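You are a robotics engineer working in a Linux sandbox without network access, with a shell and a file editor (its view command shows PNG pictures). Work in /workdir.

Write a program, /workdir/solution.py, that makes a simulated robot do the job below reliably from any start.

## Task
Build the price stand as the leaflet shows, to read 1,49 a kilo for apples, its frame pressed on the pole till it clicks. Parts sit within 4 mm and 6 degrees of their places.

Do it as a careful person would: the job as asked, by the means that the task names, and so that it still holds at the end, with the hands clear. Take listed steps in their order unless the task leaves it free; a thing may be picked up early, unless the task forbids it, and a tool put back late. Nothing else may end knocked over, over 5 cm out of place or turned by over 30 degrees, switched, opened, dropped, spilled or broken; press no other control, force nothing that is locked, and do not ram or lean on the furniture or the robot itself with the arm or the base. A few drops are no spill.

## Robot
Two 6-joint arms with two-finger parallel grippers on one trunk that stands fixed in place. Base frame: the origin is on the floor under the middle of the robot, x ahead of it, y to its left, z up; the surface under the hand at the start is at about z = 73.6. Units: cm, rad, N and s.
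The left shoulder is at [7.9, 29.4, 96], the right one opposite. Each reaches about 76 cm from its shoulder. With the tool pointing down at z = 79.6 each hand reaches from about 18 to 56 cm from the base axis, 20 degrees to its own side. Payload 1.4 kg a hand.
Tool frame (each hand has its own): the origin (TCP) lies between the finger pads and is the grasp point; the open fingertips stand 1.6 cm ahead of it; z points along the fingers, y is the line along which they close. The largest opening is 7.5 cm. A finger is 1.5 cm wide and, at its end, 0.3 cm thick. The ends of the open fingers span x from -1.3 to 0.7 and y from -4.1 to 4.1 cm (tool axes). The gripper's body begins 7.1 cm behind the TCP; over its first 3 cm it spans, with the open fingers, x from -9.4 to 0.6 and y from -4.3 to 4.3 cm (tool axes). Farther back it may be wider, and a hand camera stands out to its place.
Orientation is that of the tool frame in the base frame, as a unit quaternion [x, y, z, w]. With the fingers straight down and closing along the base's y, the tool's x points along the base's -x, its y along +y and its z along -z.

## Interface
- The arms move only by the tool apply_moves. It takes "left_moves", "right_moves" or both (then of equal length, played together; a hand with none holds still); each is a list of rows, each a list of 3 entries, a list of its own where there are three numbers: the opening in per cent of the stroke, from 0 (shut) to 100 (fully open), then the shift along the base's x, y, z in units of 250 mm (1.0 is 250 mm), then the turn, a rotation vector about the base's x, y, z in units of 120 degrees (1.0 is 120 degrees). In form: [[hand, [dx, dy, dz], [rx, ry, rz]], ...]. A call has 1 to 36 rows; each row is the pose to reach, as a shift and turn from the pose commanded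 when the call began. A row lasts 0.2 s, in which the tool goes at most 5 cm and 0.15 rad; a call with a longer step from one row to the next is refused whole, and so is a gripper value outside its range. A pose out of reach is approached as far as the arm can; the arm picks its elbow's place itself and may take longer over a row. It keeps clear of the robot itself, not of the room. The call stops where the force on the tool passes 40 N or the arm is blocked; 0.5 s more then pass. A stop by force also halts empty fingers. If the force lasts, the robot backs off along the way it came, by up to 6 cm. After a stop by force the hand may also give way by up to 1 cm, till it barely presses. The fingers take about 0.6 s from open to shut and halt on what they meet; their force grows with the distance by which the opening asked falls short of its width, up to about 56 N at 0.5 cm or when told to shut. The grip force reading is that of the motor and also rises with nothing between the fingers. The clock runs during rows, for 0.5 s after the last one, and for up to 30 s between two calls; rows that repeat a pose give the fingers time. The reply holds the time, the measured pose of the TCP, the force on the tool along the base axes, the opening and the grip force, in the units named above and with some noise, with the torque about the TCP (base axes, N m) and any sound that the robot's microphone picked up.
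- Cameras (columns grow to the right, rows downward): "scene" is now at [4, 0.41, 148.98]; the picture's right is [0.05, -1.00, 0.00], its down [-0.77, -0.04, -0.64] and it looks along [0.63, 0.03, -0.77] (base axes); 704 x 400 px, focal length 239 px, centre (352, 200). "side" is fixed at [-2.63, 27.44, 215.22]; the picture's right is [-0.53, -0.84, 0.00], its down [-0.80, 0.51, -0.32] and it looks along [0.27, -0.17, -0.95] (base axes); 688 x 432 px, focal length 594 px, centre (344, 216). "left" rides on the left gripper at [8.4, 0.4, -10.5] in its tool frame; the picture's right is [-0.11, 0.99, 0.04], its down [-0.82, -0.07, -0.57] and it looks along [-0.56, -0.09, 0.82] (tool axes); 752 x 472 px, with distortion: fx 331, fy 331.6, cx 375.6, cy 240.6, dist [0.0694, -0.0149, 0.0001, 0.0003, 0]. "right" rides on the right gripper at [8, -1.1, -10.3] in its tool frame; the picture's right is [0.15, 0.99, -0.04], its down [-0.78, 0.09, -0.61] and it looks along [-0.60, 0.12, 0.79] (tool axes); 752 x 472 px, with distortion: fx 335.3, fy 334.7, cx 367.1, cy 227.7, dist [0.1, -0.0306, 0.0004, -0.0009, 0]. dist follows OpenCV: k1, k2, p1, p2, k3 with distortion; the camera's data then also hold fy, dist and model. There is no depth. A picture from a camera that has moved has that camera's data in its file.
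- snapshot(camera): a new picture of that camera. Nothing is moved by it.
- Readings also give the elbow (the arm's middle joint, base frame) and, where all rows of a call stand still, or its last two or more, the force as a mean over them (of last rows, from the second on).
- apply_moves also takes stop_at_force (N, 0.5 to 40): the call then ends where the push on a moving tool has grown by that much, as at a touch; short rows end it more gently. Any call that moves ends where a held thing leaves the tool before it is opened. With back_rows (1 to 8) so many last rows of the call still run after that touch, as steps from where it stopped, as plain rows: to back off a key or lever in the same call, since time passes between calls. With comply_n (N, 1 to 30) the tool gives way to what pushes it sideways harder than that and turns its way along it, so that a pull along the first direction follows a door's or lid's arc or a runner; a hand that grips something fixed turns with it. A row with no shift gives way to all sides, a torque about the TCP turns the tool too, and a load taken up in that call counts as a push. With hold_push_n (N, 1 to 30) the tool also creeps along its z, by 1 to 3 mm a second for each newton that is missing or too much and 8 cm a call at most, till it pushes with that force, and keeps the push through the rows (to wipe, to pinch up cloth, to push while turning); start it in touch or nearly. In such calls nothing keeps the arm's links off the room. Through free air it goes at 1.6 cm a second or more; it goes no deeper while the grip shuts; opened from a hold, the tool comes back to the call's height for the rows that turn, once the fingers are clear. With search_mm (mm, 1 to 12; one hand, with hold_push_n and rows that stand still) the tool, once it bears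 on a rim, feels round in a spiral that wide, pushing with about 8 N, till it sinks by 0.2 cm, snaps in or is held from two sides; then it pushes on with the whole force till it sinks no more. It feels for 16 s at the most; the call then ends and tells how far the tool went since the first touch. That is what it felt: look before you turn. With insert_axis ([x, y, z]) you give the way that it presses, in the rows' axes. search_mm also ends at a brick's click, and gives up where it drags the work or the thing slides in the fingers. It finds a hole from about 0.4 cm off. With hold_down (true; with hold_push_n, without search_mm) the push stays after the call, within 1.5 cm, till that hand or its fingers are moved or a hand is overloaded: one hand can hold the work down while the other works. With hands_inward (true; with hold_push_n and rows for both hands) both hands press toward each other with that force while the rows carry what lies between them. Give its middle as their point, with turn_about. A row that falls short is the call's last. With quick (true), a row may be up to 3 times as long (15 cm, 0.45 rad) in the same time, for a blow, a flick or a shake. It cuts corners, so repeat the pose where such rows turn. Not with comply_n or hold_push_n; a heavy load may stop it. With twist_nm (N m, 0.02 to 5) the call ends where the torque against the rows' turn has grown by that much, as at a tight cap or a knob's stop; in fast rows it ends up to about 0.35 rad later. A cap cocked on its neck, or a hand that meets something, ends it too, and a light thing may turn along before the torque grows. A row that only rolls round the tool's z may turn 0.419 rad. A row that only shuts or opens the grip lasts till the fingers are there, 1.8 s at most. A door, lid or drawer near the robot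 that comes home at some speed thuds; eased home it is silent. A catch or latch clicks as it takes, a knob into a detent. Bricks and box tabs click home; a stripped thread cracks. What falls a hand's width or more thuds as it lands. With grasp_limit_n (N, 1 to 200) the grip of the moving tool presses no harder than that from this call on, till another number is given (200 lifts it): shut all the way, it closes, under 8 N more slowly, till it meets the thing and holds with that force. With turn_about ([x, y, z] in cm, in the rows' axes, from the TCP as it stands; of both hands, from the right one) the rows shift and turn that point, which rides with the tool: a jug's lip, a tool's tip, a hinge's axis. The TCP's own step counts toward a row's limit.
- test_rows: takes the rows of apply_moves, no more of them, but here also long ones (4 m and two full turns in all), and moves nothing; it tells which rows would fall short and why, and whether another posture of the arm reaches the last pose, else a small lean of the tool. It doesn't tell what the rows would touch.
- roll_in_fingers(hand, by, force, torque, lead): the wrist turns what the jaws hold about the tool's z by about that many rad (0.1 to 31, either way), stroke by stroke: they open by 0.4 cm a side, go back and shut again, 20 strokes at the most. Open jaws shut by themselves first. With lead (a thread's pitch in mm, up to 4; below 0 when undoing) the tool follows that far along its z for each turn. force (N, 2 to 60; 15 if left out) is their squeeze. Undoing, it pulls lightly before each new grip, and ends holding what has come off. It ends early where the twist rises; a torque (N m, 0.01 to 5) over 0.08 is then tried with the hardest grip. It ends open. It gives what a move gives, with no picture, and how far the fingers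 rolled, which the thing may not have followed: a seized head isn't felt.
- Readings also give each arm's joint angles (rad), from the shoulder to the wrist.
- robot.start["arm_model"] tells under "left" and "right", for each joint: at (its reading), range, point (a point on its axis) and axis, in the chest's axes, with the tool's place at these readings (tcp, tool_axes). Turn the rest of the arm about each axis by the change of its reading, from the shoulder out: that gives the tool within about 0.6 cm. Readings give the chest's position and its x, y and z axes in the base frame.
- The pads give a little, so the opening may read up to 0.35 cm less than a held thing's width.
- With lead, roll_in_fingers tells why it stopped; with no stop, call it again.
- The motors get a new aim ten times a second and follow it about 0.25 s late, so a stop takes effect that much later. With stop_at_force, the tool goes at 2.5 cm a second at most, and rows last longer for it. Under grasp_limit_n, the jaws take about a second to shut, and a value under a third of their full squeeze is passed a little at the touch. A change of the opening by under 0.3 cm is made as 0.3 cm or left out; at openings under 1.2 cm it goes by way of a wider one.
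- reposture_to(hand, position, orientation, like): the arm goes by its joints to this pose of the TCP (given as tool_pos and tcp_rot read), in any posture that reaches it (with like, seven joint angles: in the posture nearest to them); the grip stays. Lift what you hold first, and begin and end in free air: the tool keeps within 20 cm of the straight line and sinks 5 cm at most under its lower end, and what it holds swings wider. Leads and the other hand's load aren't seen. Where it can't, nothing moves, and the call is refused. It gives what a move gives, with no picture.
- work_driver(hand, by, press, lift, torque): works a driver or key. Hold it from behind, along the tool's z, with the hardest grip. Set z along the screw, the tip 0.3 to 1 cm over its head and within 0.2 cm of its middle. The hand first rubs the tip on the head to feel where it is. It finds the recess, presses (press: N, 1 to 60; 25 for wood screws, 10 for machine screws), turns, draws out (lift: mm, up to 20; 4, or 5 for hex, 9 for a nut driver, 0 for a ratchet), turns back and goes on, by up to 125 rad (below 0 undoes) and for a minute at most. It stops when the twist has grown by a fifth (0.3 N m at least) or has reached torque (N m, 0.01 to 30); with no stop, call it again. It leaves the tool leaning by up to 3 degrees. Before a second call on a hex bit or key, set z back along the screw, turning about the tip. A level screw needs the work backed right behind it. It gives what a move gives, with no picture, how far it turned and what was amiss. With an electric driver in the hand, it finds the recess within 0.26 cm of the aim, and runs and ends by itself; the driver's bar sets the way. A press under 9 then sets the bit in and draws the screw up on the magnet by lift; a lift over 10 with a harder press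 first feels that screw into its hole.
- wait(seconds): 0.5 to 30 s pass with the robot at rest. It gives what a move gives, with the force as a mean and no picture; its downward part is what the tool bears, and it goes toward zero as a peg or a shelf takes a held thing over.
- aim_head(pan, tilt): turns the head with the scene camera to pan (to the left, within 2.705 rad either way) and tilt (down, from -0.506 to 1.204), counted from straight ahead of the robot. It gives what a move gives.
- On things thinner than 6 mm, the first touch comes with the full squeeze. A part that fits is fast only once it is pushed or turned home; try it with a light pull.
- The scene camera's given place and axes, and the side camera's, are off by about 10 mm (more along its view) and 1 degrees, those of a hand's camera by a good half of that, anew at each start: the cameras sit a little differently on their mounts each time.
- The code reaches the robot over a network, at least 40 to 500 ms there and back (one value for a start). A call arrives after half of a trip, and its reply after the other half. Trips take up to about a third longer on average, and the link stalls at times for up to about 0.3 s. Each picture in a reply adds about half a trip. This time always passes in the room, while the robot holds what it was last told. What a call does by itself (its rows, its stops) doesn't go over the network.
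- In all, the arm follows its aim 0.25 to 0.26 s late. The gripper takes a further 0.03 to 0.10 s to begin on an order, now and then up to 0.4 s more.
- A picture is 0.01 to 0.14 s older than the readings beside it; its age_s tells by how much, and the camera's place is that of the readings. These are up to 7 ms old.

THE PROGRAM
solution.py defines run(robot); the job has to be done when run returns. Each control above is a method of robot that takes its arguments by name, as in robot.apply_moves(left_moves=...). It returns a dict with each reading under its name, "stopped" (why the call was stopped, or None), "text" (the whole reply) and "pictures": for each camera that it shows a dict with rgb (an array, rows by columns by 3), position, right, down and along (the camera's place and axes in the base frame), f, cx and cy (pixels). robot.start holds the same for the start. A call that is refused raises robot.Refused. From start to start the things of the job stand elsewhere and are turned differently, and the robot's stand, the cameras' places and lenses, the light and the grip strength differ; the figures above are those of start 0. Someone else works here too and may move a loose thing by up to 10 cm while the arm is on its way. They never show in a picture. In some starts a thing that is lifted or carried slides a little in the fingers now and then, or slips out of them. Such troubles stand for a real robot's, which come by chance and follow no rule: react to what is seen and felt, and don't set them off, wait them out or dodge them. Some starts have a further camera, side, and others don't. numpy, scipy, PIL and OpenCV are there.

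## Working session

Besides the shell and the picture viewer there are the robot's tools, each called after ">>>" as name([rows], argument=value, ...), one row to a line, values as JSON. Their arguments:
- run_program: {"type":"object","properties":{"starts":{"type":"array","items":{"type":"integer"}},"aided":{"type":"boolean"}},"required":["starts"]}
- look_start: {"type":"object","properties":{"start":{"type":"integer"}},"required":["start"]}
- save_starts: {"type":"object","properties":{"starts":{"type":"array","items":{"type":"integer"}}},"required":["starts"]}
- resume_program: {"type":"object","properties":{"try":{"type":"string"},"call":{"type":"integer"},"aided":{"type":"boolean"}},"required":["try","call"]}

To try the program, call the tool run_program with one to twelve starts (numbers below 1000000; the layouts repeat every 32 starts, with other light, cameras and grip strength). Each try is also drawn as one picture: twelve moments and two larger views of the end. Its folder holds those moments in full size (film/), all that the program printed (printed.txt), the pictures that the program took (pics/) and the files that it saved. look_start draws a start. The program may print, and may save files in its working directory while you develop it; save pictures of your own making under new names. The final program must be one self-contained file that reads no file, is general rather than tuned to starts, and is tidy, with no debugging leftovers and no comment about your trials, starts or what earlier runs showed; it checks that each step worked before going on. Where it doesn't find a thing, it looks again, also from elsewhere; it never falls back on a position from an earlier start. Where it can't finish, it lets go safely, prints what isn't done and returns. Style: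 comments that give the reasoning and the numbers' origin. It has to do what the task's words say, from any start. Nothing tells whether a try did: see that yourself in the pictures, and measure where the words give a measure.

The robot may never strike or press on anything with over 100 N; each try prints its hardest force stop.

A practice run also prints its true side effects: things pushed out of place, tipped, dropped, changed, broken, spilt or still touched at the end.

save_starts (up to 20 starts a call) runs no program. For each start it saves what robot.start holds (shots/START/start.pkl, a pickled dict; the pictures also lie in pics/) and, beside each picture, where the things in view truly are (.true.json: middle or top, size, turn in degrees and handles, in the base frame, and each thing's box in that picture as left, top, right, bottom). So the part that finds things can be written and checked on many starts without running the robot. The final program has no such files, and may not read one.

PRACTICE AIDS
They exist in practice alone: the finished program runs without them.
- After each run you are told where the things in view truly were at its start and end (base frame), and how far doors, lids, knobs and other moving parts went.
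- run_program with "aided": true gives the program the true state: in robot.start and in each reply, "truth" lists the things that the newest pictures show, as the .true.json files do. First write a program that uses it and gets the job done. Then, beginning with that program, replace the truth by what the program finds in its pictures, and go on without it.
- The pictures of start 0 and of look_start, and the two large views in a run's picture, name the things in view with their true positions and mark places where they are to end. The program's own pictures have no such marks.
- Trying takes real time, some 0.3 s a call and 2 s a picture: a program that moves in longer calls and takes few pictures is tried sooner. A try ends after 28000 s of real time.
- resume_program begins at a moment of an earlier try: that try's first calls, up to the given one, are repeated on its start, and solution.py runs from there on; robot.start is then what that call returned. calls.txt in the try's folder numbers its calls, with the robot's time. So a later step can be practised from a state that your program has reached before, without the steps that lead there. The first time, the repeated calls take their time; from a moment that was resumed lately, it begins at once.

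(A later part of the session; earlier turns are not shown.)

```bash
cd /workdir; wc -c src/*.py; cat src/a_geom.py src/b_arm.py
```

```text
  3020 src/a_geom.py
 15916 src/b_arm.py
 19223 src/c_vision.py
 12286 src/d_world.py
 13535 src/e_rig.py
 20664 src/f_survey.py
 11787 src/g_hands.py
 12309 src/h_job.py
108740 total
import collections
import contextlib
import itertools

import cv2
import numpy as np
from scipy.spatial import ConvexHull
from scipy.spatial.transform import Rotation

# ------------------------------------------------------------------ geometry
# Lengths are in cm, angles in rad, and a pose is a 4 x 4 matrix. Most helpers
# take whole stacks of them, since the planners try many at once.

rad = np.radians
norm = np.linalg.norm
UP = np.array([0.0, 0.0, 1.0])


def vec(*x):
    return np.array(x, float)


def unit(v):
    return np.asarray(v, float) / np.maximum(norm(v, axis=-1, keepdims=True), 1e-12)


def wrap(a, period=2 * np.pi):
    return (a + period / 2) % period - period / 2


def pose(R=np.eye(3), p=(0, 0, 0)):
    M = np.zeros(np.broadcast_shapes(np.shape(R)[:-2], np.shape(p)[:-1]) + (4, 4))
    M[..., :3, :3], M[..., :3, 3], M[..., 3, 3] = R, p, 1
    return M


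def shift(x, y, z):
    return pose(p=np.stack(np.broadcast_arrays(x, y, z), axis=-1))


def spin(axis, angle):
    c, s, i, j = np.cos(angle), np.sin(angle), (axis + 1) % 3, (axis + 2) % 3
    M = np.tile(np.eye(4), np.shape(angle) + (1, 1))
    M[..., i, i], M[..., j, j], M[..., j, i], M[..., i, j] = c, c, s, -s
    return M


def rx(angle):
    return spin(0, angle)


def ry(angle):
    return spin(1, angle)


def rz(angle):
    return spin(2, angle)


def turn(v, about=(0, 0, 0)):
    """The turn by a rotation vector about a point."""
    R = cv2.Rodrigues(np.asarray(v, float))[0]
    return pose(R, about - R @ about)


def inv(M):
    R = np.swapaxes(M[..., :3, :3], -1, -2)
    return pose(R, -(R @ M[..., :3, 3:])[..., 0])


def apply(M, points):
    """Points carried by a pose; a stack of poses gives a stack of point lists."""
    moved = np.asarray(points, float) @ np.swapaxes(M[..., :3, :3], -1, -2)
    return moved + (M[..., None, :3, 3] if M.ndim > 2 else M[:3, 3])


def twist(M):
    """Shift and rotation vector of a pose as six numbers."""
    return np.concatenate([M[..., :3, 3], Rotation.from_matrix(M[..., :3, :3]).as_rotvec()], axis=-1)


def untwist(x):
    return pose(turn(x[3:])[:3, :3], x[:3])


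def apart(A, B):
    """Distance and angle between two poses."""
    x = twist(inv(A) @ B)
    return norm(x[..., :3], axis=-1), norm(x[..., 3:], axis=-1)


def straight(A, B, step=1.0):
    """Poses on the straight way from A to B, about `step` apart, without A."""
    distance, angle = apart(A, B)
    n = int(max(distance, 25 * angle) / step) + 1
    return np.array([A @ untwist(twist(inv(A) @ B) * k / n) for k in range(1, n + 1)])


def yaw_of(M):
    return np.arctan2(M[..., 1, 0], M[..., 0, 0])


def grid(*axes):
    """Every combination of the values, as one array for each axis."""
    return [a.ravel().astype(float) for a in np.meshgrid(*axes, indexing="ij")]


def adjoint(M):
    """Carries a small shift and turn from M's axes into those of its parent."""
    A = np.zeros((6, 6))
    A[:3, :3] = A[3:, 3:] = M[:3, :3]
    A[:3, 3:] = np.cross(M[:3, 3], M[:3, :3].T).T
    return A


# ------------------------------------------------------------------ the arms
# Link lengths and joint ranges are those of robot.start["arm_model"], counted
# from the upright arm: base turn, shoulder, elbow, wrist pitch, yaw and roll.

SHOULDER = {"left": vec(6, 30, 96), "right": vec(6, -30, 96)}
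UPPER, FORE, CRANK = 26.4, np.hypot(6, 24.5), np.arctan2(6, 24.5)
WRIST, TCP = 7.4, vec(4.4, 0, 16.63)
LOWEST = vec(-2.0, -1.536, CRANK + 0.1, -1.536, -1.536, -2.059)
HIGHEST = vec(2.0, 2.059, 3.054, 1.536, 1.536, 2.059)
STROKE = 7.5
DOWN = ry(np.pi)
# Each joint is a spring with dry friction: it rests about LAG short of its aim,
# and cannot step less than STICK. SPRING is its stiffness in N cm per rad.
LAG = vec(0.01, 0.031, 0.021, 0.025, 0.021, 0.016)
STICK = 0.004
SPRING = vec(8000, 8000, 8000, 1000, 1000, 1000)
# The readings are the motors'. By the cameras, a link trails its motor by FLEX of
# the motor's own lag, and by PLAY where gravity doesn't take the backlash up.
FLEX, PLAY = 0.07, vec(0.0025, 0, 0, 0.001, 0.0015, 0.0015)
# What the readings may be off by, at the tool; measured against the cameras.
READING = vec(0.6, 0.6, 0.6, 0.04, 0.04, 0.04)


class Trouble(Exception):
    """A step did not work; the text tells why."""


def links(side, q):
    """Poses of upper arm, forearm, wrist link and tool."""
    a, b, c, d, e, f = np.moveaxis(q, -1, 0)
    upper = shift(*SHOULDER[side]) @ rz(a) @ shift(2, 0, 0) @ ry(b)
    fore = upper @ shift(0, 0, UPPER) @ ry(c)
    wrist = fore @ shift(-6, 0, 24.5) @ ry(d)
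    return upper, fore, wrist, wrist @ shift(0, 0, WRIST) @ rx(e) @ rz(f) @ shift(*TCP)


def forward(side, q):
    return links(side, q)[3]


def inverse(side, M):
    """Joint angles for a tool pose, and their slack: how far they stay from the
    joints' ends and from the stretched arm, in cm of the tool's way."""
    x, y, z = np.moveaxis(M[..., :3, 3] - M[..., :3, :3] @ TCP - SHOULDER[side], -1, 0)
    a = np.arctan2(y, x)
    N = rz(-a) @ M
    pitch = np.arctan2(N[..., 0, 2], N[..., 2, 2]) % (2 * np.pi)
    out, up = np.hypot(x, y) - 2 - WRIST * np.sin(pitch), z - WRIST * np.cos(pitch)
    bend = np.arccos(np.clip((out ** 2 + up ** 2 - UPPER ** 2 - FORE ** 2) / (2 * UPPER * FORE), -1, 1))
    b = np.arctan2(out, up) - np.arctan2(FORE * np.sin(bend), UPPER + FORE * np.cos(bend))
    q = np.stack([a, b, bend + CRANK, pitch - b - bend - CRANK, -np.arcsin(np.clip(N[..., 1, 2], -1, 1)),
                  np.arctan2(N[..., 1, 0], N[..., 1, 1])], axis=-1)
    room = 20 * (np.minimum(q - LOWEST, HIGHEST - q) - LAG)
    room[..., 2] = np.minimum(UPPER + FORE - 0.15 - np.hypot(out, up), 20 * (HIGHEST[2] - q[..., 2]))
    return q, room.min(-1)


def friction(q):
    """The shoulder's friction grows with the arm's leverage on it."""
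    return vec(1, 0.65 + 0.63 * max(np.sin(q[1]), -0.2), 1, 1, 1, 1)


def finger_corners(width):
    """One finger as two convex pieces, measured in the hand camera's pictures:
    x, thickness behind the pad and z in the tool's axes."""
    waist = [[0.76, 0, -1.4], [0.76, 0.62, -1.4], [-2.9, 0, -1.4], [-2.9, 0.4, -1.4]]
    tip = [[x, y, 1.57] for x in (-0.55, 0.55) for y in (0, 0.28)] + [[-1.8, 0, 0.15], [-1.8, 0.3, 0.15]]
    root = [[0.92, 2.1, -5.1], [0.8, 2.4, -7], [0.8, 0, -7], [-6.6, 0, -7], [-6.6, 1.5, -7]]
    return [np.array(piece + waist) + [0, width / 2, 0] for piece in (tip, root)]


# Balls (x, y, z, radius) that cover the links, sized from the head camera's
# pictures with up to 1 cm to spare. A finger's y counts from its pad.
LINK_BALLS = [[[0, 0, 13, 5], [0, 0, 20, 5.5]],
              [[-2, 0, 0, 7.5], [-6, 0, 7, 5.5], [-6, 0, 13, 5], [-6, 0, 19, 5]],
              [[0, 0, 0, 5.5], [0, 0, WRIST, 5], [-4.3, 0, WRIST, 5.2]]]
BODY_BALLS = [[-4.4, 0, -13, 4.5]] + [[x, y, -9.6, 3.2] for x in (-1.8, -7) for y in (-2, 2)]
FINGER_BALLS = [[0.3, 0.1, 1.35, 0.27], [-0.35, 0.1, 1.35, 0.27], [0.3, 0.15, 0.5, 0.35], [-1.1, 0.1, 0.5, 0.35],
                [0.3, 0.25, -0.6, 0.4], [-0.9, 0.2, -0.6, 0.4], [-2, 0.2, -0.6, 0.4],
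                [0.3, 0.45, -2, 0.55], [-1.2, 0.4, -2, 0.55], [-2.7, 0.4, -2, 0.55],
                [0, 0.8, -3.6, 0.85], [-1.7, 0.7, -3.6, 0.85], [-3.5, 0.6, -3.6, 0.85],
                [-0.4, 1.3, -5.7, 1.3], [-2.8, 1.2, -5.7, 1.3], [-5, 1.1, -5.7, 1.3],
                [-0.8, 1.2, -8, 1.7], [-4.2, 1.2, -8, 1.7], [-7.5, 1.2, -8, 1.7]]


def placed(M, balls):
    balls = np.asarray(balls, float)
    centres = apply(M, balls[:, :3])
    return np.concatenate([centres, np.broadcast_to(balls[:, 3:], centres.shape[:-1] + (1,))], axis=-1)


class Arm:
    """One arm: what it was told, where it reads to be and where it truly is."""

    def __init__(self, robot, side):
        self.robot, self.side = robot, side
        self.aim, self.opening = self.motors(robot.start), STROKE
        self.read(robot.start)
        self.lag = np.array([-LAG, LAG])    # for moving down and up; learned as it goes
        self.mount = self.given_mount = inv(forward(side, self.q)) @ camera_pose(robot.start["pictures"][side])
        self.error = np.eye(4)              # the true tool in the axes of the read one
        self.checked = None                 # the read pose at which the error was last seen
        self.errors = []                    # joint angles and error, from earlier postures
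        self.held, self.in_hand = None, None    # a part's name, and its pose in the tool's axes
        self.grasp = None                   # the tool's planned pose in that part's axes
        self.firm = None                    # the opening at which it was gripped
        self.load = 0                       # that part's weight, N
        self.view = None                    # its camera's last picture
        self.other = None                   # the other arm
        self.heard = ""                     # the sounds during its moves since the last grasp

    def snapshot(self):
        self.view = View(self.robot.snapshot(camera=self.side)["pictures"][self.side])
        return self.view

    def motors(self, reply):
        R = Rotation.from_quat(reply[self.side + "_tcp_rot"]).as_matrix()
        return inverse(self.side, pose(R, reply[self.side + "_tool_pos"]))[0]

    def read(self, reply):
        lead = self.aim - self.motors(reply)
        self.q = self.aim - (1 + FLEX) * lead - PLAY * np.clip(1.5 * lead / LAG, -1, 1)
        self.width = reply[self.side + "_width"]

    @property
    def tool(self):
        return forward(self.side, self.q) @ self.error

    @property
    def camera(self):
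        return self.tool @ self.mount

    @property
    def doubt(self):
        """How much of the readings' error may be new since it was last seen."""
        if self.checked is None:
            return 2.0      # at first the things' places are as unsure
        distance, angle = apart(self.checked, forward(self.side, self.q))
        return min(0.2 + distance / 25 + angle / 0.8, 1.0)

    def likely_error(self):
        """The error to expect in a new posture. It stems mostly from fixed offsets
        of the joints, the tool and the base, which are fitted to those seen so far."""
        def effects(q):
            back = inv(forward(self.side, q))
            joints = twist(back @ forward(self.side, q + 1e-4 * np.eye(6))).T / 1e-4
            return np.c_[joints * [0.01, 0.01, 0.01, 0.02, 0.02, 0.02], np.diag(READING / 4), 0.4 * adjoint(back)[:, :3]]

        scatter = vec(0.3, 0.3, 0.3, 0.008, 0.008, 0.008)[:, None]
        rows = np.vstack([np.c_[effects(q), error] / scatter for q, error in self.errors] + [np.eye(15, 16)])
        return untwist(effects(self.q) @ np.linalg.lstsq(rows[:, :-1], rows[:, -1], rcond=None)[0])

    def squared(self):
        """The held part's pose in the tool, put flat between the pads."""
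        off = inv(self.in_hand @ self.grasp)
        return inv(self.grasp @ shift(off[0, 3], 0, off[2, 3]) @ ry(np.arctan2(off[0, 2], off[2, 2])))

    def joints(self, tool):
        return inverse(self.side, tool @ inv(self.error))

    def hand(self, tool, width, load=()):
        """The hand's balls at a tool pose, with those of a load in the tool's axes."""
        lens = apply(self.mount, [0, 0, -0.8])
        parts = [placed(tool, [*BODY_BALLS, [*lens, 2.6], [*(lens + [0, 0, -10]) / 2, 1.5], *load])]
        parts += [placed(tool @ shift(0, s * width / 2, 0), np.array(FINGER_BALLS) * [1, s, 1, 1]) for s in (1, -1)]
        return np.concatenate(parts, axis=-2)

    def balls(self, q, width, load=()):
        """Nine balls for the links, seven for the hand's body, then the rest."""
        *arm, tool = links(self.side, q)
        parts = [placed(M, balls) for M, balls in zip(arm, LINK_BALLS)]
        return np.concatenate(parts + [self.hand(tool @ self.error, width, load)], axis=-2)

    def send(self, aims):
        """Plays joint aims as rows, split where they would be too long."""
        aims = np.clip(aims, LOWEST + 0.003, HIGHEST - 0.003)
        while len(aims):
            rows = [self.aim]
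            for aim in aims:
                distance, angle = apart(forward(self.side, rows[-1]), forward(self.side, aim))
                rows += list(np.linspace(rows[-1], aim, int(max(distance / 4.2, angle / 0.13)) + 2)[1:])
            start, goals = forward(self.side, self.aim), forward(self.side, np.array(rows[1:37]))
            shifts, turns = (goals - start)[:, :3, 3] / 25, twist(goals @ inv(start))[:, 3:] / rad(120)
            moves = [[100 * self.opening / STROKE, s.tolist(), t.tolist()] for s, t in zip(shifts, turns)]
            reply = self.robot.apply_moves(**{self.side + "_moves": moves})
            self.aim, aims = rows[:37][-1], rows[37:]
            self.heard += str(reply.get("heard", ""))
            self.read(reply)
            if reply["stopped"] or "out of reach" in reply["text"]:
                short = reply["stopped"] or np.abs(self.aim - self.q).max() > 0.2
                self.reset(reply)
                self.other.reset(reply)
                if short:
                    raise Trouble(f"the {self.side} arm was stopped ({reply['stopped'] or 'out of reach'})")

    def reset(self, reply):
        """A stop, or a row that falls short, changes the poses from which both
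        arms' rows count. So the present pose is commanded outright."""
        self.aim = np.clip(self.motors(reply), LOWEST + 0.01, HIGHEST - 0.01)
        M = forward(self.side, self.aim)
        with contextlib.suppress(self.robot.Refused):
            reply = self.robot.reposture_to(hand=self.side, position=M[:3, 3].tolist(), like=reply[self.side + "_joint angles"],
                                            orientation=Rotation.from_matrix(M[:3, :3]).as_quat().tolist())
        self.read(reply)

    def bend(self, q, force):
        """How far the aims must lead for the tool to push upward with that force."""
        levers = (forward(self.side, q + 1e-4 * np.eye(6)) - forward(self.side, q))[:, 2, 3] / 1e-4
        return (1 + FLEX) * force * levers / SPRING

    def follow(self, path, free=True):
        """Takes the joints along a path. Each aim leads by its joint's lag, and a
        joint with next to nothing to do is left stuck. A move through free air
        shows the lags anew."""
        aims, at, way = [], self.q.copy(), np.zeros(6, int)
        lag = self.lag * friction(at)
        lead = np.clip(self.aim - at - self.bend(at, self.load), *(0.7 * lag + 0.3 * lag[::-1]))
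        for q in path:
            moves = np.abs(q - at) > 0.75 * STICK
            rising = (q > at).astype(int)
            extra = 0.2 * (2 * rising - 1) * np.abs(self.bend(q, self.load))    # a load adds friction
            lead = np.where(moves, self.lag[rising, range(6)] * friction(q) + extra, lead)
            if not aims:    # take up the slack first, so that all joints start together
                aims.append(at + 0.8 * lead + self.bend(at, self.load))
            at, way = np.where(moves, q, at), np.where(moves, 2 * rising - 1, way)
            aims.append(at + lead + self.bend(q, self.load))
        self.send(aims + aims[-1:])
        if free and apart(forward(self.side, self.q), forward(self.side, at))[0] > 3:
            raise Trouble(f"the {self.side} arm didn't get where it was sent")
        if free and self.load < 3:
            for j in np.flatnonzero(way):
                self.lag[int(way[j] > 0), j] += 0.5 * np.clip(at[j] - self.q[j], -0.015, 0.015)
            self.lag = np.clip(self.lag, [-1.8 * LAG, 0.3 * LAG], [-0.3 * LAG, 1.8 * LAG])

    def press(self, force):
        """Pushes straight down with that force and lets up again."""
        bend, lag = self.bend(self.q, -force), self.lag * friction(self.q)
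        lead = np.where(np.abs(bend) > STICK, lag[(bend > 0).astype(int), range(6)], lag.mean(0))
        self.send([self.q + lead + share * bend for share in (0, 0.25, 0.5, 0.75, 1, 1, 1, 1, 0.5)]
                  + [self.q + lag.mean(0)] * 2)

    def travel(self, corners):
        """Goes straight in joint space from corner to corner, easing in and out."""
        path = []
        for a, b in zip([self.q] + corners, corners):
            poses = forward(self.side, np.linspace(a, b, 9))
            distance, angle = apart(poses[:-1], poses[1:])
            n = int(np.maximum(distance / 2.5, angle / 0.09).sum()) + 2
            path += [a + (b - a) * (1 - np.cos(np.pi * k / n)) / 2 for k in range(1, n + 1)]
        if self.doubt < 0.5 and self.load < 3:
            self.errors.append((self.q, twist(self.error)))
        self.follow(path)
        if self.doubt > 0.9:
            self.error = self.likely_error()

    def trace(self, corners, step, free=False):
        """Moves the true tool along straight lines from pose to pose. It pauses at
        each, since the trailing joints would cut the corner."""
        path, slack = self.joints(np.array([M for a, b in zip([self.tool] + corners, corners)
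                                            for M in [*straight(a, b, step), b, b, b]][:-3]))
        if slack[-1] < -0.8:
            raise Trouble(f"the {self.side} hand can't reach that far")
        self.follow(path, free)

    def line(self, *corners, step=1.0):
        """Straight moves through free air."""
        self.trace(list(corners), step, free=True)

    def settle(self, tool, tolerance, at=np.eye(4)):
        """Brings the tool within a tolerance: three lengths and three angles, of
        the pose `at` that rides on it. Stuck joints stay put exactly, so each try
        moves only the set of joints that promises the least miss, counting 2 mrad
        of scatter for every joint that moves."""
        for _ in range(5):
            back = inv(self.tool @ at)
            miss = twist(back @ tool @ at) / tolerance
            if norm(miss) < 1:
                return
            J = (twist(back @ forward(self.side, self.q + 1e-4 * np.eye(6)) @ self.error @ at) / tolerance).T / 1e-4
            options = [(miss @ miss, np.zeros(6))]
            for chosen in map(np.array, itertools.product((False, True), repeat=6)):
                step = np.zeros(6)
                step[chosen] = np.linalg.lstsq(J[:, chosen], miss, rcond=None)[0]
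                inside = (self.q + step > LOWEST + LAG) & (self.q + step < HIGHEST - LAG)
                if np.all((np.abs(step) > STICK)[chosen]) and np.all(inside[chosen]):
                    options.append((np.sum((J @ step - miss) ** 2) + np.sum((0.002 * J[:, chosen]) ** 2), step))
            step = min(options, key=lambda option: option[0])[1]
            if not step.any():
                return
            self.follow([self.q + step])

    def grip(self, opening):
        self.opening = float(np.clip(opening, 0, STROKE))
        self.follow([self.q])


def camera_pose(picture):
    U, _, V = np.linalg.svd(np.stack([picture[k] for k in ("right", "down", "along")], axis=1))
    return pose(U @ V, picture["position"])
```

```bash
cd /workdir; cat src/g_hands.py
```

```text
# ------------------------------------------------------------------ grasping

class Grasps:
    """All the ways to hold a kind of part, as arrays: the tool's pose in the
    part's axes, a lean that the part is given first, the width between the pads,
    the opening to come with, the side to come from in the tool's axes, and a cost."""

    def __init__(self, world, kind):
        rows = []

        def add(points, axes, pitches, width, cost, depth=0.0, leans=(0,), about=0, spare=2.6, plumb=False):
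            for point, roll, pitch, lean in itertools.product(points, (0, np.pi), rad(pitches), rad(leans)):
                tool = world.at(*point) @ axes @ rz(roll) @ ry(pitch) @ shift(0, 0, -depth)
                opening = width * world.scale + spare + 2 * norm(apply(spin(about, lean), point) - point)
                rows.append((tool, spin(about, lean), width * world.scale, min(opening, STROKE), apply(ry(-pitch * plumb), -UP),
                             cost + pitch ** 2 + 20 * abs(lean) + (0.1 * abs(point[0]) if kind == "card" else 0)))

        across, behind, before = rz(np.pi / 2) @ DOWN, rx(np.pi / 2) @ rz(np.pi / 2), rx(-np.pi / 2) @ rz(np.pi / 2)
        if kind == "foot":
            for axes in (DOWN, across):
                add([(0, 0, 2.3)], axes, range(-50, 51, 10), 2.594, 0, depth=0.6)
        if kind == "pole":
            for axes in (DOWN, across):
                add([(0, 0, 5.8)], axes, range(-90, 91, 15), 1.4, 0, leans=(-12, 0, 12), about=2)
            for axes in rz(np.arange(4) * np.pi / 2) @ behind:      # with the very tips, if it lies
                add([(0, 0, 2), (0, 0, 5.8)], axes, range(-45, 46, 15), 1.4, 5, depth=1.3)
        if kind == "frame":
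            # By its faces over the socket, to mount it; across its height or by
            # the socket, to lift it off the table.
            add([(0, -0.07, 5.3)], DOWN, range(-20, 21, 10), 2.02, 0)
            for y, cost in ((1.0, 1), (1.4, 2)):
                add([(x, y, 4.7) for x in (-7, -5.5, 5.5, 7)], rx(np.pi / 2), range(-50, 51, 10), 5.4, cost, spare=1.7)
            add([(0, 0.1, 0.9)], behind, range(-60, 61, 10), 2.18, 4, depth=1.1, plumb=True)
            add([(0, 0.45, 0.7), (0, 0.4, 0.2)], behind, range(-54, 55, 3), 2.18, 5, depth=1.1, plumb=True,
                leans=(-12, 0, 12), about=1)
            add([(0, -0.2, 0.8)], before, range(-60, 61, 10), 2.18, 4, depth=1.1, plumb=True)
        if kind == "tile":
            add([(0, 0, 5.0)], DOWN, range(-40, 41, 10), 0.4, 0, depth=0.6, leans=(-6, 0, 6))
            add([(0, 0, 5.0)], across, range(-50, 51, 10), 4.0, 4, depth=0.8, spare=1.8)
            for axes in (behind, before):       # by its edges, if it lies
                add([(0, 0, 1.5)], axes, range(-30, 31, 10), 4.0, 6, depth=1.8, spare=1.8)
        if kind == "card":
            add([(x, 0, 11) for x in (-7.5, -4, 0, 4, 7.5)], DOWN, range(-90, 91, 15), 0.4, 0,
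                leans=(-12, -8, -4, 0, 4, 8, 12))
        self.tool, self.lean, self.width, self.opening, self.away, self.cost = map(np.array, zip(*rows))

    def back(self, distance=6):
        """The shifts to where the tool waits; at 6 cm its fingertips are 3 cm or
        more from the part."""
        return pose(p=distance * self.away)


# How far a part is lifted to get clear, and how far above its seat it may be let go.
LIFT = {"foot": 4, "pole": 3.5, "frame": 3, "tile": 4, "card": 5.5}
DROP = {"foot": 0, "pole": 0, "frame": 0, "tile": 2, "card": 0}
HOVER = shift(0, 0, 2.5)    # a part before its way in: more than the readings may be off
BACK = shift(0, 0, -5)      # the tool after it has let go
# How well the open hand has to sit: along the pads it matters little.
SNUG = vec(0.3, 0.1, 0.2, 0.02, 0.04, 0.02)
WEIGHT = {"foot": 10.5, "frame": 1.6, "card": 1.0}     # N, as the arms feel it; the rest weighs next to nothing
HANDOVER = 4                # cost of changing hands
MEETING = (26, -14, 94), (48, 14, 110)      # corners of the space in which that is done


class Hands(Survey):
    """Picking parts up and passing them from hand to hand."""

    def pick_costs(self, arm, name, grasps):
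        tools = self.place(name) @ grasps.lean @ grasps.tool
        ways = [tools, tools @ grasps.back(3), tools @ grasps.back()] + [shift(0, 0, LIFT[kind_of(name)]) @ tools] * (not self.holder(name))
        strains = [self.strain(arm, way, grasps.opening, alone=not self.holder(name)) for way in ways]
        return grasps.cost + np.max(strains, axis=0)

    def put_costs(self, arm, name, tools, widths, goals):
        """The cost of putting a part down with each grasp, for each goal."""
        before, costs = self.place(name), []
        saved, arm.held, arm.other.held = (arm.held, arm.other.held), None, None
        for goal in goals:
            self.world.move(name, goal @ self.world.at(0, 0, DROP[kind_of(name)]))
            low, high = self.world.poses[name] @ tools, goal @ HOVER @ JOINTS[name].poses(self.world.scale)[0] @ tools
            costs.append(np.max([self.strain(arm, way, widths + 1.4) for way in (high, low, low @ BACK)], axis=0))
        arm.held, arm.other.held = saved
        self.world.move(name, before)
        return np.array(costs)

    def meeting(self, giver, name, grasp, grasps, costs):
        """Joint angles at which the giver can hold a part out, in the air between
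        the arms, so that the other hand gets it by a grasp of low cost. Poses are
        drawn at random, and then ever more closely round the best ones."""
        taker, load = giver.other, self.world.balls(name, inv(grasp))
        a, b = giver.hand(grasp, 6), taker.hand(grasps.tool, grasps.opening)
        gap = np.minimum(gap_between(a, b), gap_between(a[:7], b[:, :7]) - 3.5)
        costs = np.where((gap > 0.5) & (grasps.lean[:, :3, :3].trace(0, 1, 2) == 3), costs + grasps.cost, np.inf)
        if np.isinf(costs.min()):
            return None
        j = self.rng.choice(np.flatnonzero(costs < costs.min() + 5), 3000)
        turns, spots = Rotation.from_quat(self.rng.normal(size=(3000, 4))), self.rng.uniform(*MEETING, (3000, 3))
        for spread in (0.3, 0.2, 0.1, 0):
            parts = pose(turns.as_matrix(), spots)
            (q, slack), (theirs, spare) = giver.joints(parts @ grasp), taker.joints(parts @ grasps.tool[j])
            a, b = giver.balls(q, 6, load[::4]), taker.balls(theirs, STROKE)[:, :16]
            ease = np.min([slack - 2, spare - 2, taker.joints(parts @ grasps.tool[j] @ grasps.back()[j])[1] - 2, 3 * gap[j],
                           3 * arm_gap(a[:, :16], b) - 1], axis=0)
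            best = np.argsort(-ease)[:200]
            ease = np.minimum(ease[best], 3 * self.world.room(np.hstack([a[best], b[best]]), without=[name]) - 8)
            best = best[np.argsort(costs[j[best]] + 8 / np.maximum(ease, 0.1) - 99 * np.minimum(ease, 0))[:30]]
            j, noise = np.repeat(j[best], 20), self.rng.normal(0, spread, (2, 600, 3))
            turns = Rotation.from_rotvec(noise[0]) * turns[np.repeat(best, 20)]
            spots = np.clip(spots[np.repeat(best, 20)] + 15 * noise[1], *MEETING)
        return q[best[0]] if ease.max() > 0 else None

    def options(self, name, grasps, goals):
        """Ways to take a part as (cost, arm, number of the grasp, the other arm's
        costs if it has to take over), the best first."""
        puts = {arm: self.put_costs(arm, name, grasps.tool, grasps.width, goals).min(0) for arm in self.arms}
        giver, options = self.holder(name), []
        for arm in self.arms:
            if arm is not giver:
                picks, theirs = self.pick_costs(arm, name, grasps), puts[arm.other]
                picks += 0.2 * norm(arm.joints(self.place(name) @ grasps.tool @ grasps.back())[0] - arm.q, axis=1)
                options += [(cost, arm, i, None) for i, cost in enumerate(picks + puts[arm])]
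                if not giver:
                    options += [(cost, arm, i, theirs) for i, cost in enumerate(picks + HANDOVER + theirs.min())]
        return sorted((option for option in options if np.isfinite(option[0])), key=lambda option: option[0])

    def fetch(self, name, goals):
        """Gets a part into a hand that can put it at one of the goals."""
        grasps = Grasps(self.world, kind_of(name))

        def choose():
            for self.daring in (0, 0.5, 1):
                for _, arm, i, theirs in self.options(name, grasps, goals)[:40]:
                    if theirs is None or self.meeting(arm, name, grasps.tool[i], grasps, theirs) is not None:
                        return arm, i
            raise Trouble(f"no hand can reach the {name}")

        arm = self.holder(name) or self.take(name, grasps, choose)
        if np.isinf(self.put_costs(arm, name, inv(arm.in_hand)[None], vec(arm.width), goals).min()):
            theirs = self.put_costs(arm.other, name, grasps.tool, grasps.width, goals).min(0)
            q = self.meeting(arm, name, inv(arm.in_hand), grasps, theirs)
            if q is None:
                raise Trouble(f"the {name} can't change hands")
            self.go(arm, q)
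            self.look([arm], [name], [name])
            arm = self.take(name, grasps, choose)
        self.park(arm.other)
        return arm

    def take(self, name, grasps, choose):
        """Grasps a part by sight and gets it clear of what held it. The grasp is
        chosen anew after the first look, which shows what the arm can truly reach."""
        marks, giver = self.world.company(name), self.holder(name)
        for _ in range(4):
            arm, i = choose()
            grasp, eyes = grasps.lean[i] @ grasps.tool[i], [arm, giver] if giver else [arm]
            arm.opening, far, near = grasps.opening[i], grasp @ grasps.back()[i], grasp @ grasps.back(3.5)[i]
            distance, angle = apart(arm.tool, self.place(name) @ far)
            if distance < 3 and angle < 0.25 and arm.doubt < 0.25:
                break
            if not giver:
                self.park(arm.other)
            self.reach(arm, self.place(name) @ far)
            self.look(eyes, marks, [name])
        arm.line(self.place(name) @ far, self.place(name) @ near)
        self.look(eyes, marks, [name])
        arm.settle(self.place(name) @ near, 2 * SNUG)
        arm.line(self.place(name) @ grasp, step=0.7)
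        self.look(eyes, marks, [name])
        arm.settle(self.place(name) @ grasp, SNUG)
        part, tips = self.place(name) @ grasps.lean[i], apply(self.place(name) @ grasp, [0, 0, 1.57])
        if kind_of(name) == "tile" and tips[2] < self.world.ground(tips) + 0.8:
            arm.press(3)    # a flat tile's edges are only reached with the tips on the ground
        arm.grip(0)
        if not max(grasps.width[i] - 0.55, 0.03) < arm.width < grasps.width[i] + 0.35:
            arm.grip(grasps.opening[i])
            raise Trouble(f"the fingers didn't close on the {name} as they should")
        arm.held, arm.grasp, arm.in_hand = name, grasps.tool[i], inv(arm.tool) @ part
        arm.in_hand, arm.heard, arm.firm = arm.squared(), "", arm.width
        self.world.rests[name], arm.load = (arm.side, GRIPPED, None), WEIGHT.get(name, 0) * self.world.scale ** 3
        if giver:
            self.release(giver, 2.5)
            marks = [name]
        else:
            up = part[:3, 2] if part[2, 2] > 0.9 else UP
            arm.trace([shift(*LIFT[kind_of(name)] * up) @ arm.tool], 0.6)
        self.look([arm], [name] + [n for n in marks if n != name], [name])
        return arm

    def release(self, arm, by):
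        """Opens the fingers by so much and draws the hand back."""
        arm.load = 0
        arm.grip(0)     # takes the strain off the joints first, or the hand would jump
        arm.held = None
        arm.grip(arm.width + by)
        arm.line(arm.tool @ BACK, step=0.8)
```

```bash
cd /workdir; cat src/h_job.py
```

```text
# ------------------------------------------------------------------- the job

SEATED = (0.03, 0.03, 0.03, 0.02, 0.02, 0.025)
ENTERED = (0.04, 0.04, 0.6, 0.02, 0.02, 0.025)


class Job(Hands):
    """The leaflet's steps."""

    def seats(self, name):
        """A part's seats on its parent. The pole and the foot are square, so only
        the frame decides which way the stand faces."""
        seats = self.world.at(*JOINTS[name].seat) @ rz(np.arange(4) * np.pi / 2)
        if name == "frame":
            return seats[[np.argmin(apart(self.world.poses["pole"] @ seats, self.station)[1])]]
        return seats if name == "pole" else seats[:1]

    def effort(self, station):
        """The cost of the whole job with the stand at a station, by a dry run."""
        world, total, self.station = self.world, 0, station
        saved = dict(world.poses), dict(world.rests)
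        world.poses["foot"] = station
        for name, joint in list(JOINTS.items())[1:]:
            goals = world.poses[joint.parent] @ self.seats(name)
            total += min([option[0] for option in self.options(name, Grasps(world, kind_of(name)), goals)[:1]] + [30])
            world.poses[name], world.rests[name] = goals[0], (joint.parent, SEATED, None)
        world.poses, world.rests = saved
        return total

    def choose_station(self):
        """Where to build: a free spot that both arms reach well, with the stand
        facing the robot's right, so that tiles go in much as they stand in the rack."""
        world = self.world
        x, y, yaw = grid(range(28, 47, 2), range(-16, 17, 2), rad([-25, -45, -65]))
        stations = shift(x, y, world.table) @ rz(yaw)
        outline = np.r_[world.balls("foot"), world.balls("frame")]
        room = world.room(placed(stations, outline), only=[n for n in world.poses if n != "foot"])
        cost = np.where(room > 1.5, 0.1 * np.hypot(x - 33, y + 1) + abs(yaw + rad(45)) + 8 / np.maximum(room, 1), np.inf)
        chosen = [(M, -1.5) for M in world.poses["foot"] @ rz(np.arange(4) * np.pi / 2) if -1.6 < yaw_of(M) < 0]
        while len(chosen) < 5 and np.isfinite(cost.min()):
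            i = np.argmin(cost)
            chosen.append((stations[i], 0))
            cost[np.hypot(x - x[i], y - y[i]) + 10 * abs(yaw - yaw[i]) < 5] = np.inf
        self.station = min(chosen, key=lambda option: self.effort(option[0]) + option[1])[0]

    def place_foot(self):
        world = self.world
        self.choose_station()
        goals = self.station @ rz(np.arange(4) * np.pi / 2)
        distance, angle = apart(goals, self.place("foot"))
        if not self.holder("foot") and np.any((distance < 1) & (angle < 0.1)):
            return
        arm = self.fetch("foot", goals)
        goal = goals[np.argmin(self.put_costs(arm, "foot", inv(arm.in_hand)[None], vec(arm.width), goals))]
        self.reach(arm, shift(0, 0, LIFT["foot"]) @ goal @ inv(arm.in_hand))
        self.look([arm], ["foot"], ["foot"])
        arm.trace([shift(0, 0, z) @ world.level(self.place("foot")) @ inv(arm.in_hand) for z in (1.5, -0.8)], 0.5)
        world.move("foot", world.level(self.place("foot")))
        world.rests["foot"] = ("table", ON_TABLE, None)
        self.release(arm, 3)
        self.look([arm], ["foot"], ["foot"])

    def onlookers(self, arm, name, seat):
        """The hands that watch a part go in. The working hand's own camera sees a
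        flat part edge-on and can mistake one wall for the next, so the other one
        looks on obliquely, best from the front."""
        def merit(direction):
            x, y, z = direction @ seat[:3, :3]
            return -abs(abs(y) - 0.6) - abs(z - 0.5) - 0.15 * y

        half, _, height = self.world.shape(name).hi.max(0)
        points = apply(seat @ self.world.at(0, 0, JOINTS[name].depth), np.transpose(grid([-half, 0, half], [0], [-4, 1, height])))
        watching = self.face(arm.other, points, merit, (23, 28, 33, 38), self.world.company("foot") + [name],
                             busy=arm.joints(seat @ inv(arm.in_hand))[0])
        return [arm, arm.other] if watching else [arm]

    def insert(self, name):
        world, joint = self.world, JOINTS[name]
        seats = self.seats(name)
        arm = self.fetch(name, world.poses[joint.parent] @ seats)
        seat = seats[np.argmin(self.put_costs(arm, name, inv(arm.in_hand)[None], vec(arm.width), world.poses[joint.parent] @ seats))]
        marks, way = world.company("foot") + [name], joint.poses(world.scale)

        def tool(M):
            return world.poses[joint.parent] @ seat @ M @ inv(arm.in_hand)

        def offset():
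            return (inv(world.poses[joint.parent] @ seat) @ self.place(name))[:3, 3]

        def watch():
            self.look(eyes, marks, [name, joint.parent])
            self.note("off", twist(inv(world.poses[joint.parent] @ seat) @ self.place(name)))

        def enter():
            """One try to get the part into its opening and down. A tile is left to
            drop its last bit, since the fingers don't fit into the pocket."""
            watch()
            arm.line(tool(way[0]), step=0.5)
            watch()
            arm.settle(tool(way[0]), vec(0.12, 0.12, 0.35, 0.025, 0.025, 0.015), arm.in_hand)
            arm.trace([tool(M) for M in way[1:]], 0.2)
            if "snap" in arm.heard:
                return True
            watch()
            (x, y, z), home = offset(), 0.5 if kind_of(name) == "tile" else -0.4
            self.note("try", len(eyes), np.round([x, y, z - joint.depth * world.scale], 2))
            if abs(x) > 0.4 or abs(y) > 0.3 or z > joint.depth * world.scale - 0.9:
                return False
            arm.trace([tool(shift(0, 0, home))], 0.3)
            return "snap" in arm.heard or offset()[2] < home + 1.4

        self.reach(arm, tool(HOVER @ way[0]))
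        self.mark(name)
        eyes = self.onlookers(arm, name, world.poses[joint.parent] @ seat)
        for _ in range(4):
            if enter():
                break
            arm.trace([shift(0, 0, way[0][2, 3] + 1 - offset()[2]) @ arm.tool], 0.4)
        else:
            raise Trouble(f"the {name} doesn't go in")
        for force in (12, 17, 22, 27, 32) if name == "frame" else ():
            if "snap" not in arm.heard:
                arm.press(force)
                self.note("try", force)
        if name == "frame" and "snap" not in arm.heard:
            raise Trouble("the frame doesn't click")
        world.move(name, self.place(name))
        world.rests[name] = (joint.parent, ENTERED, seat)
        self.release(arm, 1.2)
        self.verify(eyes, [name])

    def verify(self, eyes, names):
        """Looks whether parts that were let go sit on their seats."""
        world = self.world
        for name in names:
            parent, _, seat = world.rests[name]
            world.move(name, world.poses[parent] @ seat)
            # The click vouches for the frame's height.
            world.rests[name] = (parent, SEATED if name == "frame" else ENTERED, seat)
        self.look(eyes, world.company("foot"), names)
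        for name in names:
            parent, _, seat = world.rests[name]
            height = (inv(world.poses[parent] @ seat) @ world.poses[name])[2, 3]
            self.note("height", height)
            if height > 0.35:
                raise Trouble(f"the {name} sits {height:.1f} cm too high")
            world.rests[name] = (parent, SEATED, seat)

    def inspect(self, names):
        """With the hands clear, looks at the stand from its front. Gives those of
        the parts that are not on their seats or don't read as they should."""
        world, amiss = self.world, []
        points = apply(world.poses["foot"] @ rz(yaw_of(self.station) - yaw_of(world.poses["foot"])),
                       np.transpose(grid([-9, 0, 9], [0], [5, 14, 23])))
        front = unit(apply(world.poses["frame"] if world.rests["frame"][0] == "pole" else self.station, [0, -90, 40]) - points.mean(0))
        arm = next((arm for arm in self.arms[::-1] if self.face(arm, points, lambda u: 3 * u @ front, (26, 31, 36), world.company("foot"))), None)
        if arm is None:
            raise Trouble("no hand gets to look at the stand")
        for name in names:
            try:
                self.verify([arm], [name])
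                label = kind_of(name) in ("tile", "card") and self.figure({arm.side: arm.view}, arm.side, name)
                if label and label not in name + " apples":
                    raise Trouble(f"the {name} reads as \"{label}\"")
            except Trouble as trouble:
                print("Check:", trouble)
                amiss.append(name)
        return amiss

    def withdraw(self):
        """Takes both arms away from the things, an empty hand along its fingers
        and a full one upward, and notes a part that has left its hand."""
        for arm in self.arms:
            if arm.held:
                arm.grip(0)
                if arm.width < 0.6 * arm.firm - 0.02:
                    self.world.settle(arm.held, self.world.level(self.place(arm.held)))
                    arm.held, arm.load = None, 0
        for arm in 2 * sorted(self.arms, key=lambda arm: bool(arm.held)):       # one may be in the other's way
            with contextlib.suppress(Trouble):
                if self.room(arm, arm.q) < 2:
                    arm.trace([shift(0, 0, 5) @ arm.tool if arm.held else arm.tool @ BACK], 0.6)
            with contextlib.suppress(Trouble):
                self.park(arm)

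    def recover(self, name):
        """After a trouble: stands back and sees where things are now. Tells whether
        the part is in its place after all."""
        self.withdraw()
        views = self.overview()
        for plate in PLATES:
            if not self.holder(plate):
                self.seek(views, "scene", plate, 14) or self.seek(views, "scene", plate, *ANYWHERE)
        if self.holder(name) or name in ("foot", "check"):
            return False
        if self.world.rests[name][2] is not None and not self.inspect([name]):
            return True
        self.seek(views, "scene", name, 25)
        self.find(name, self.world.middle(name))
        return False

    def put_down(self, arm):
        """Leaves what a hand holds on a free spot of the table, as low as it can."""
        world, name = self.world, arm.held
        x, y, yaw, pitch = grid(range(26, 50, 4), range(-44, 45, 4), rad(range(0, 360, 45)), rad([-45, 0, 45]))
        tools = shift(x, y, 0) @ rz(yaw) @ DOWN @ ry(pitch)
        heights = placed(tools, world.balls(name, arm.in_hand))[..., 2]
        tools[:, 2, 3] = world.table + 4 - np.minimum(heights.min(1), -2)
        q, slack = arm.joints(tools)
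        i = np.argmax(np.minimum(np.minimum(self.room(arm, q), slack), 2.5) - 0.1 * np.ptp(heights, axis=1))
        self.go(arm, q[i])
        arm.trace([shift(0, 0, -4) @ tools[i]], 0.5)
        self.release(arm, 3)
        self.park(arm)

    def step(self, name, attempt):
        """Does one step. Gives the steps that turn out to need doing again."""
        self.daring = 0.5 * min(attempt, 2)
        if name == "survey":
            self.withdraw()
            self.survey(attempt)
        elif attempt and self.recover(name):
            pass
        elif name == "foot":
            self.place_foot()
        elif name == "check":
            self.withdraw()
            amiss = self.inspect(list(JOINTS)[3:])
            return amiss + ["check"] * bool(amiss)
        else:
            self.insert(name)
        return []

    def build(self):
        steps, attempts = ["survey", *JOINTS, "check"], collections.Counter()
        while steps and attempts[steps[0]] < 5:
            name = steps[0]
            self.note("=====", name)
            try:
                steps = self.step(name, attempts[name]) + steps[1:]
            except (Trouble, self.robot.Refused) as trouble:
                print(f"Trouble with the {name}: {trouble}")
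            attempts[name] += 1
        print("Not done: " + ", ".join(steps) if steps else "The price stand is built.")
        for arm in self.arms:
            with contextlib.suppress(Trouble, self.robot.Refused):
                self.withdraw()
                if arm.held:
                    self.put_down(arm)


def run(robot):
    Job(robot).build()
```

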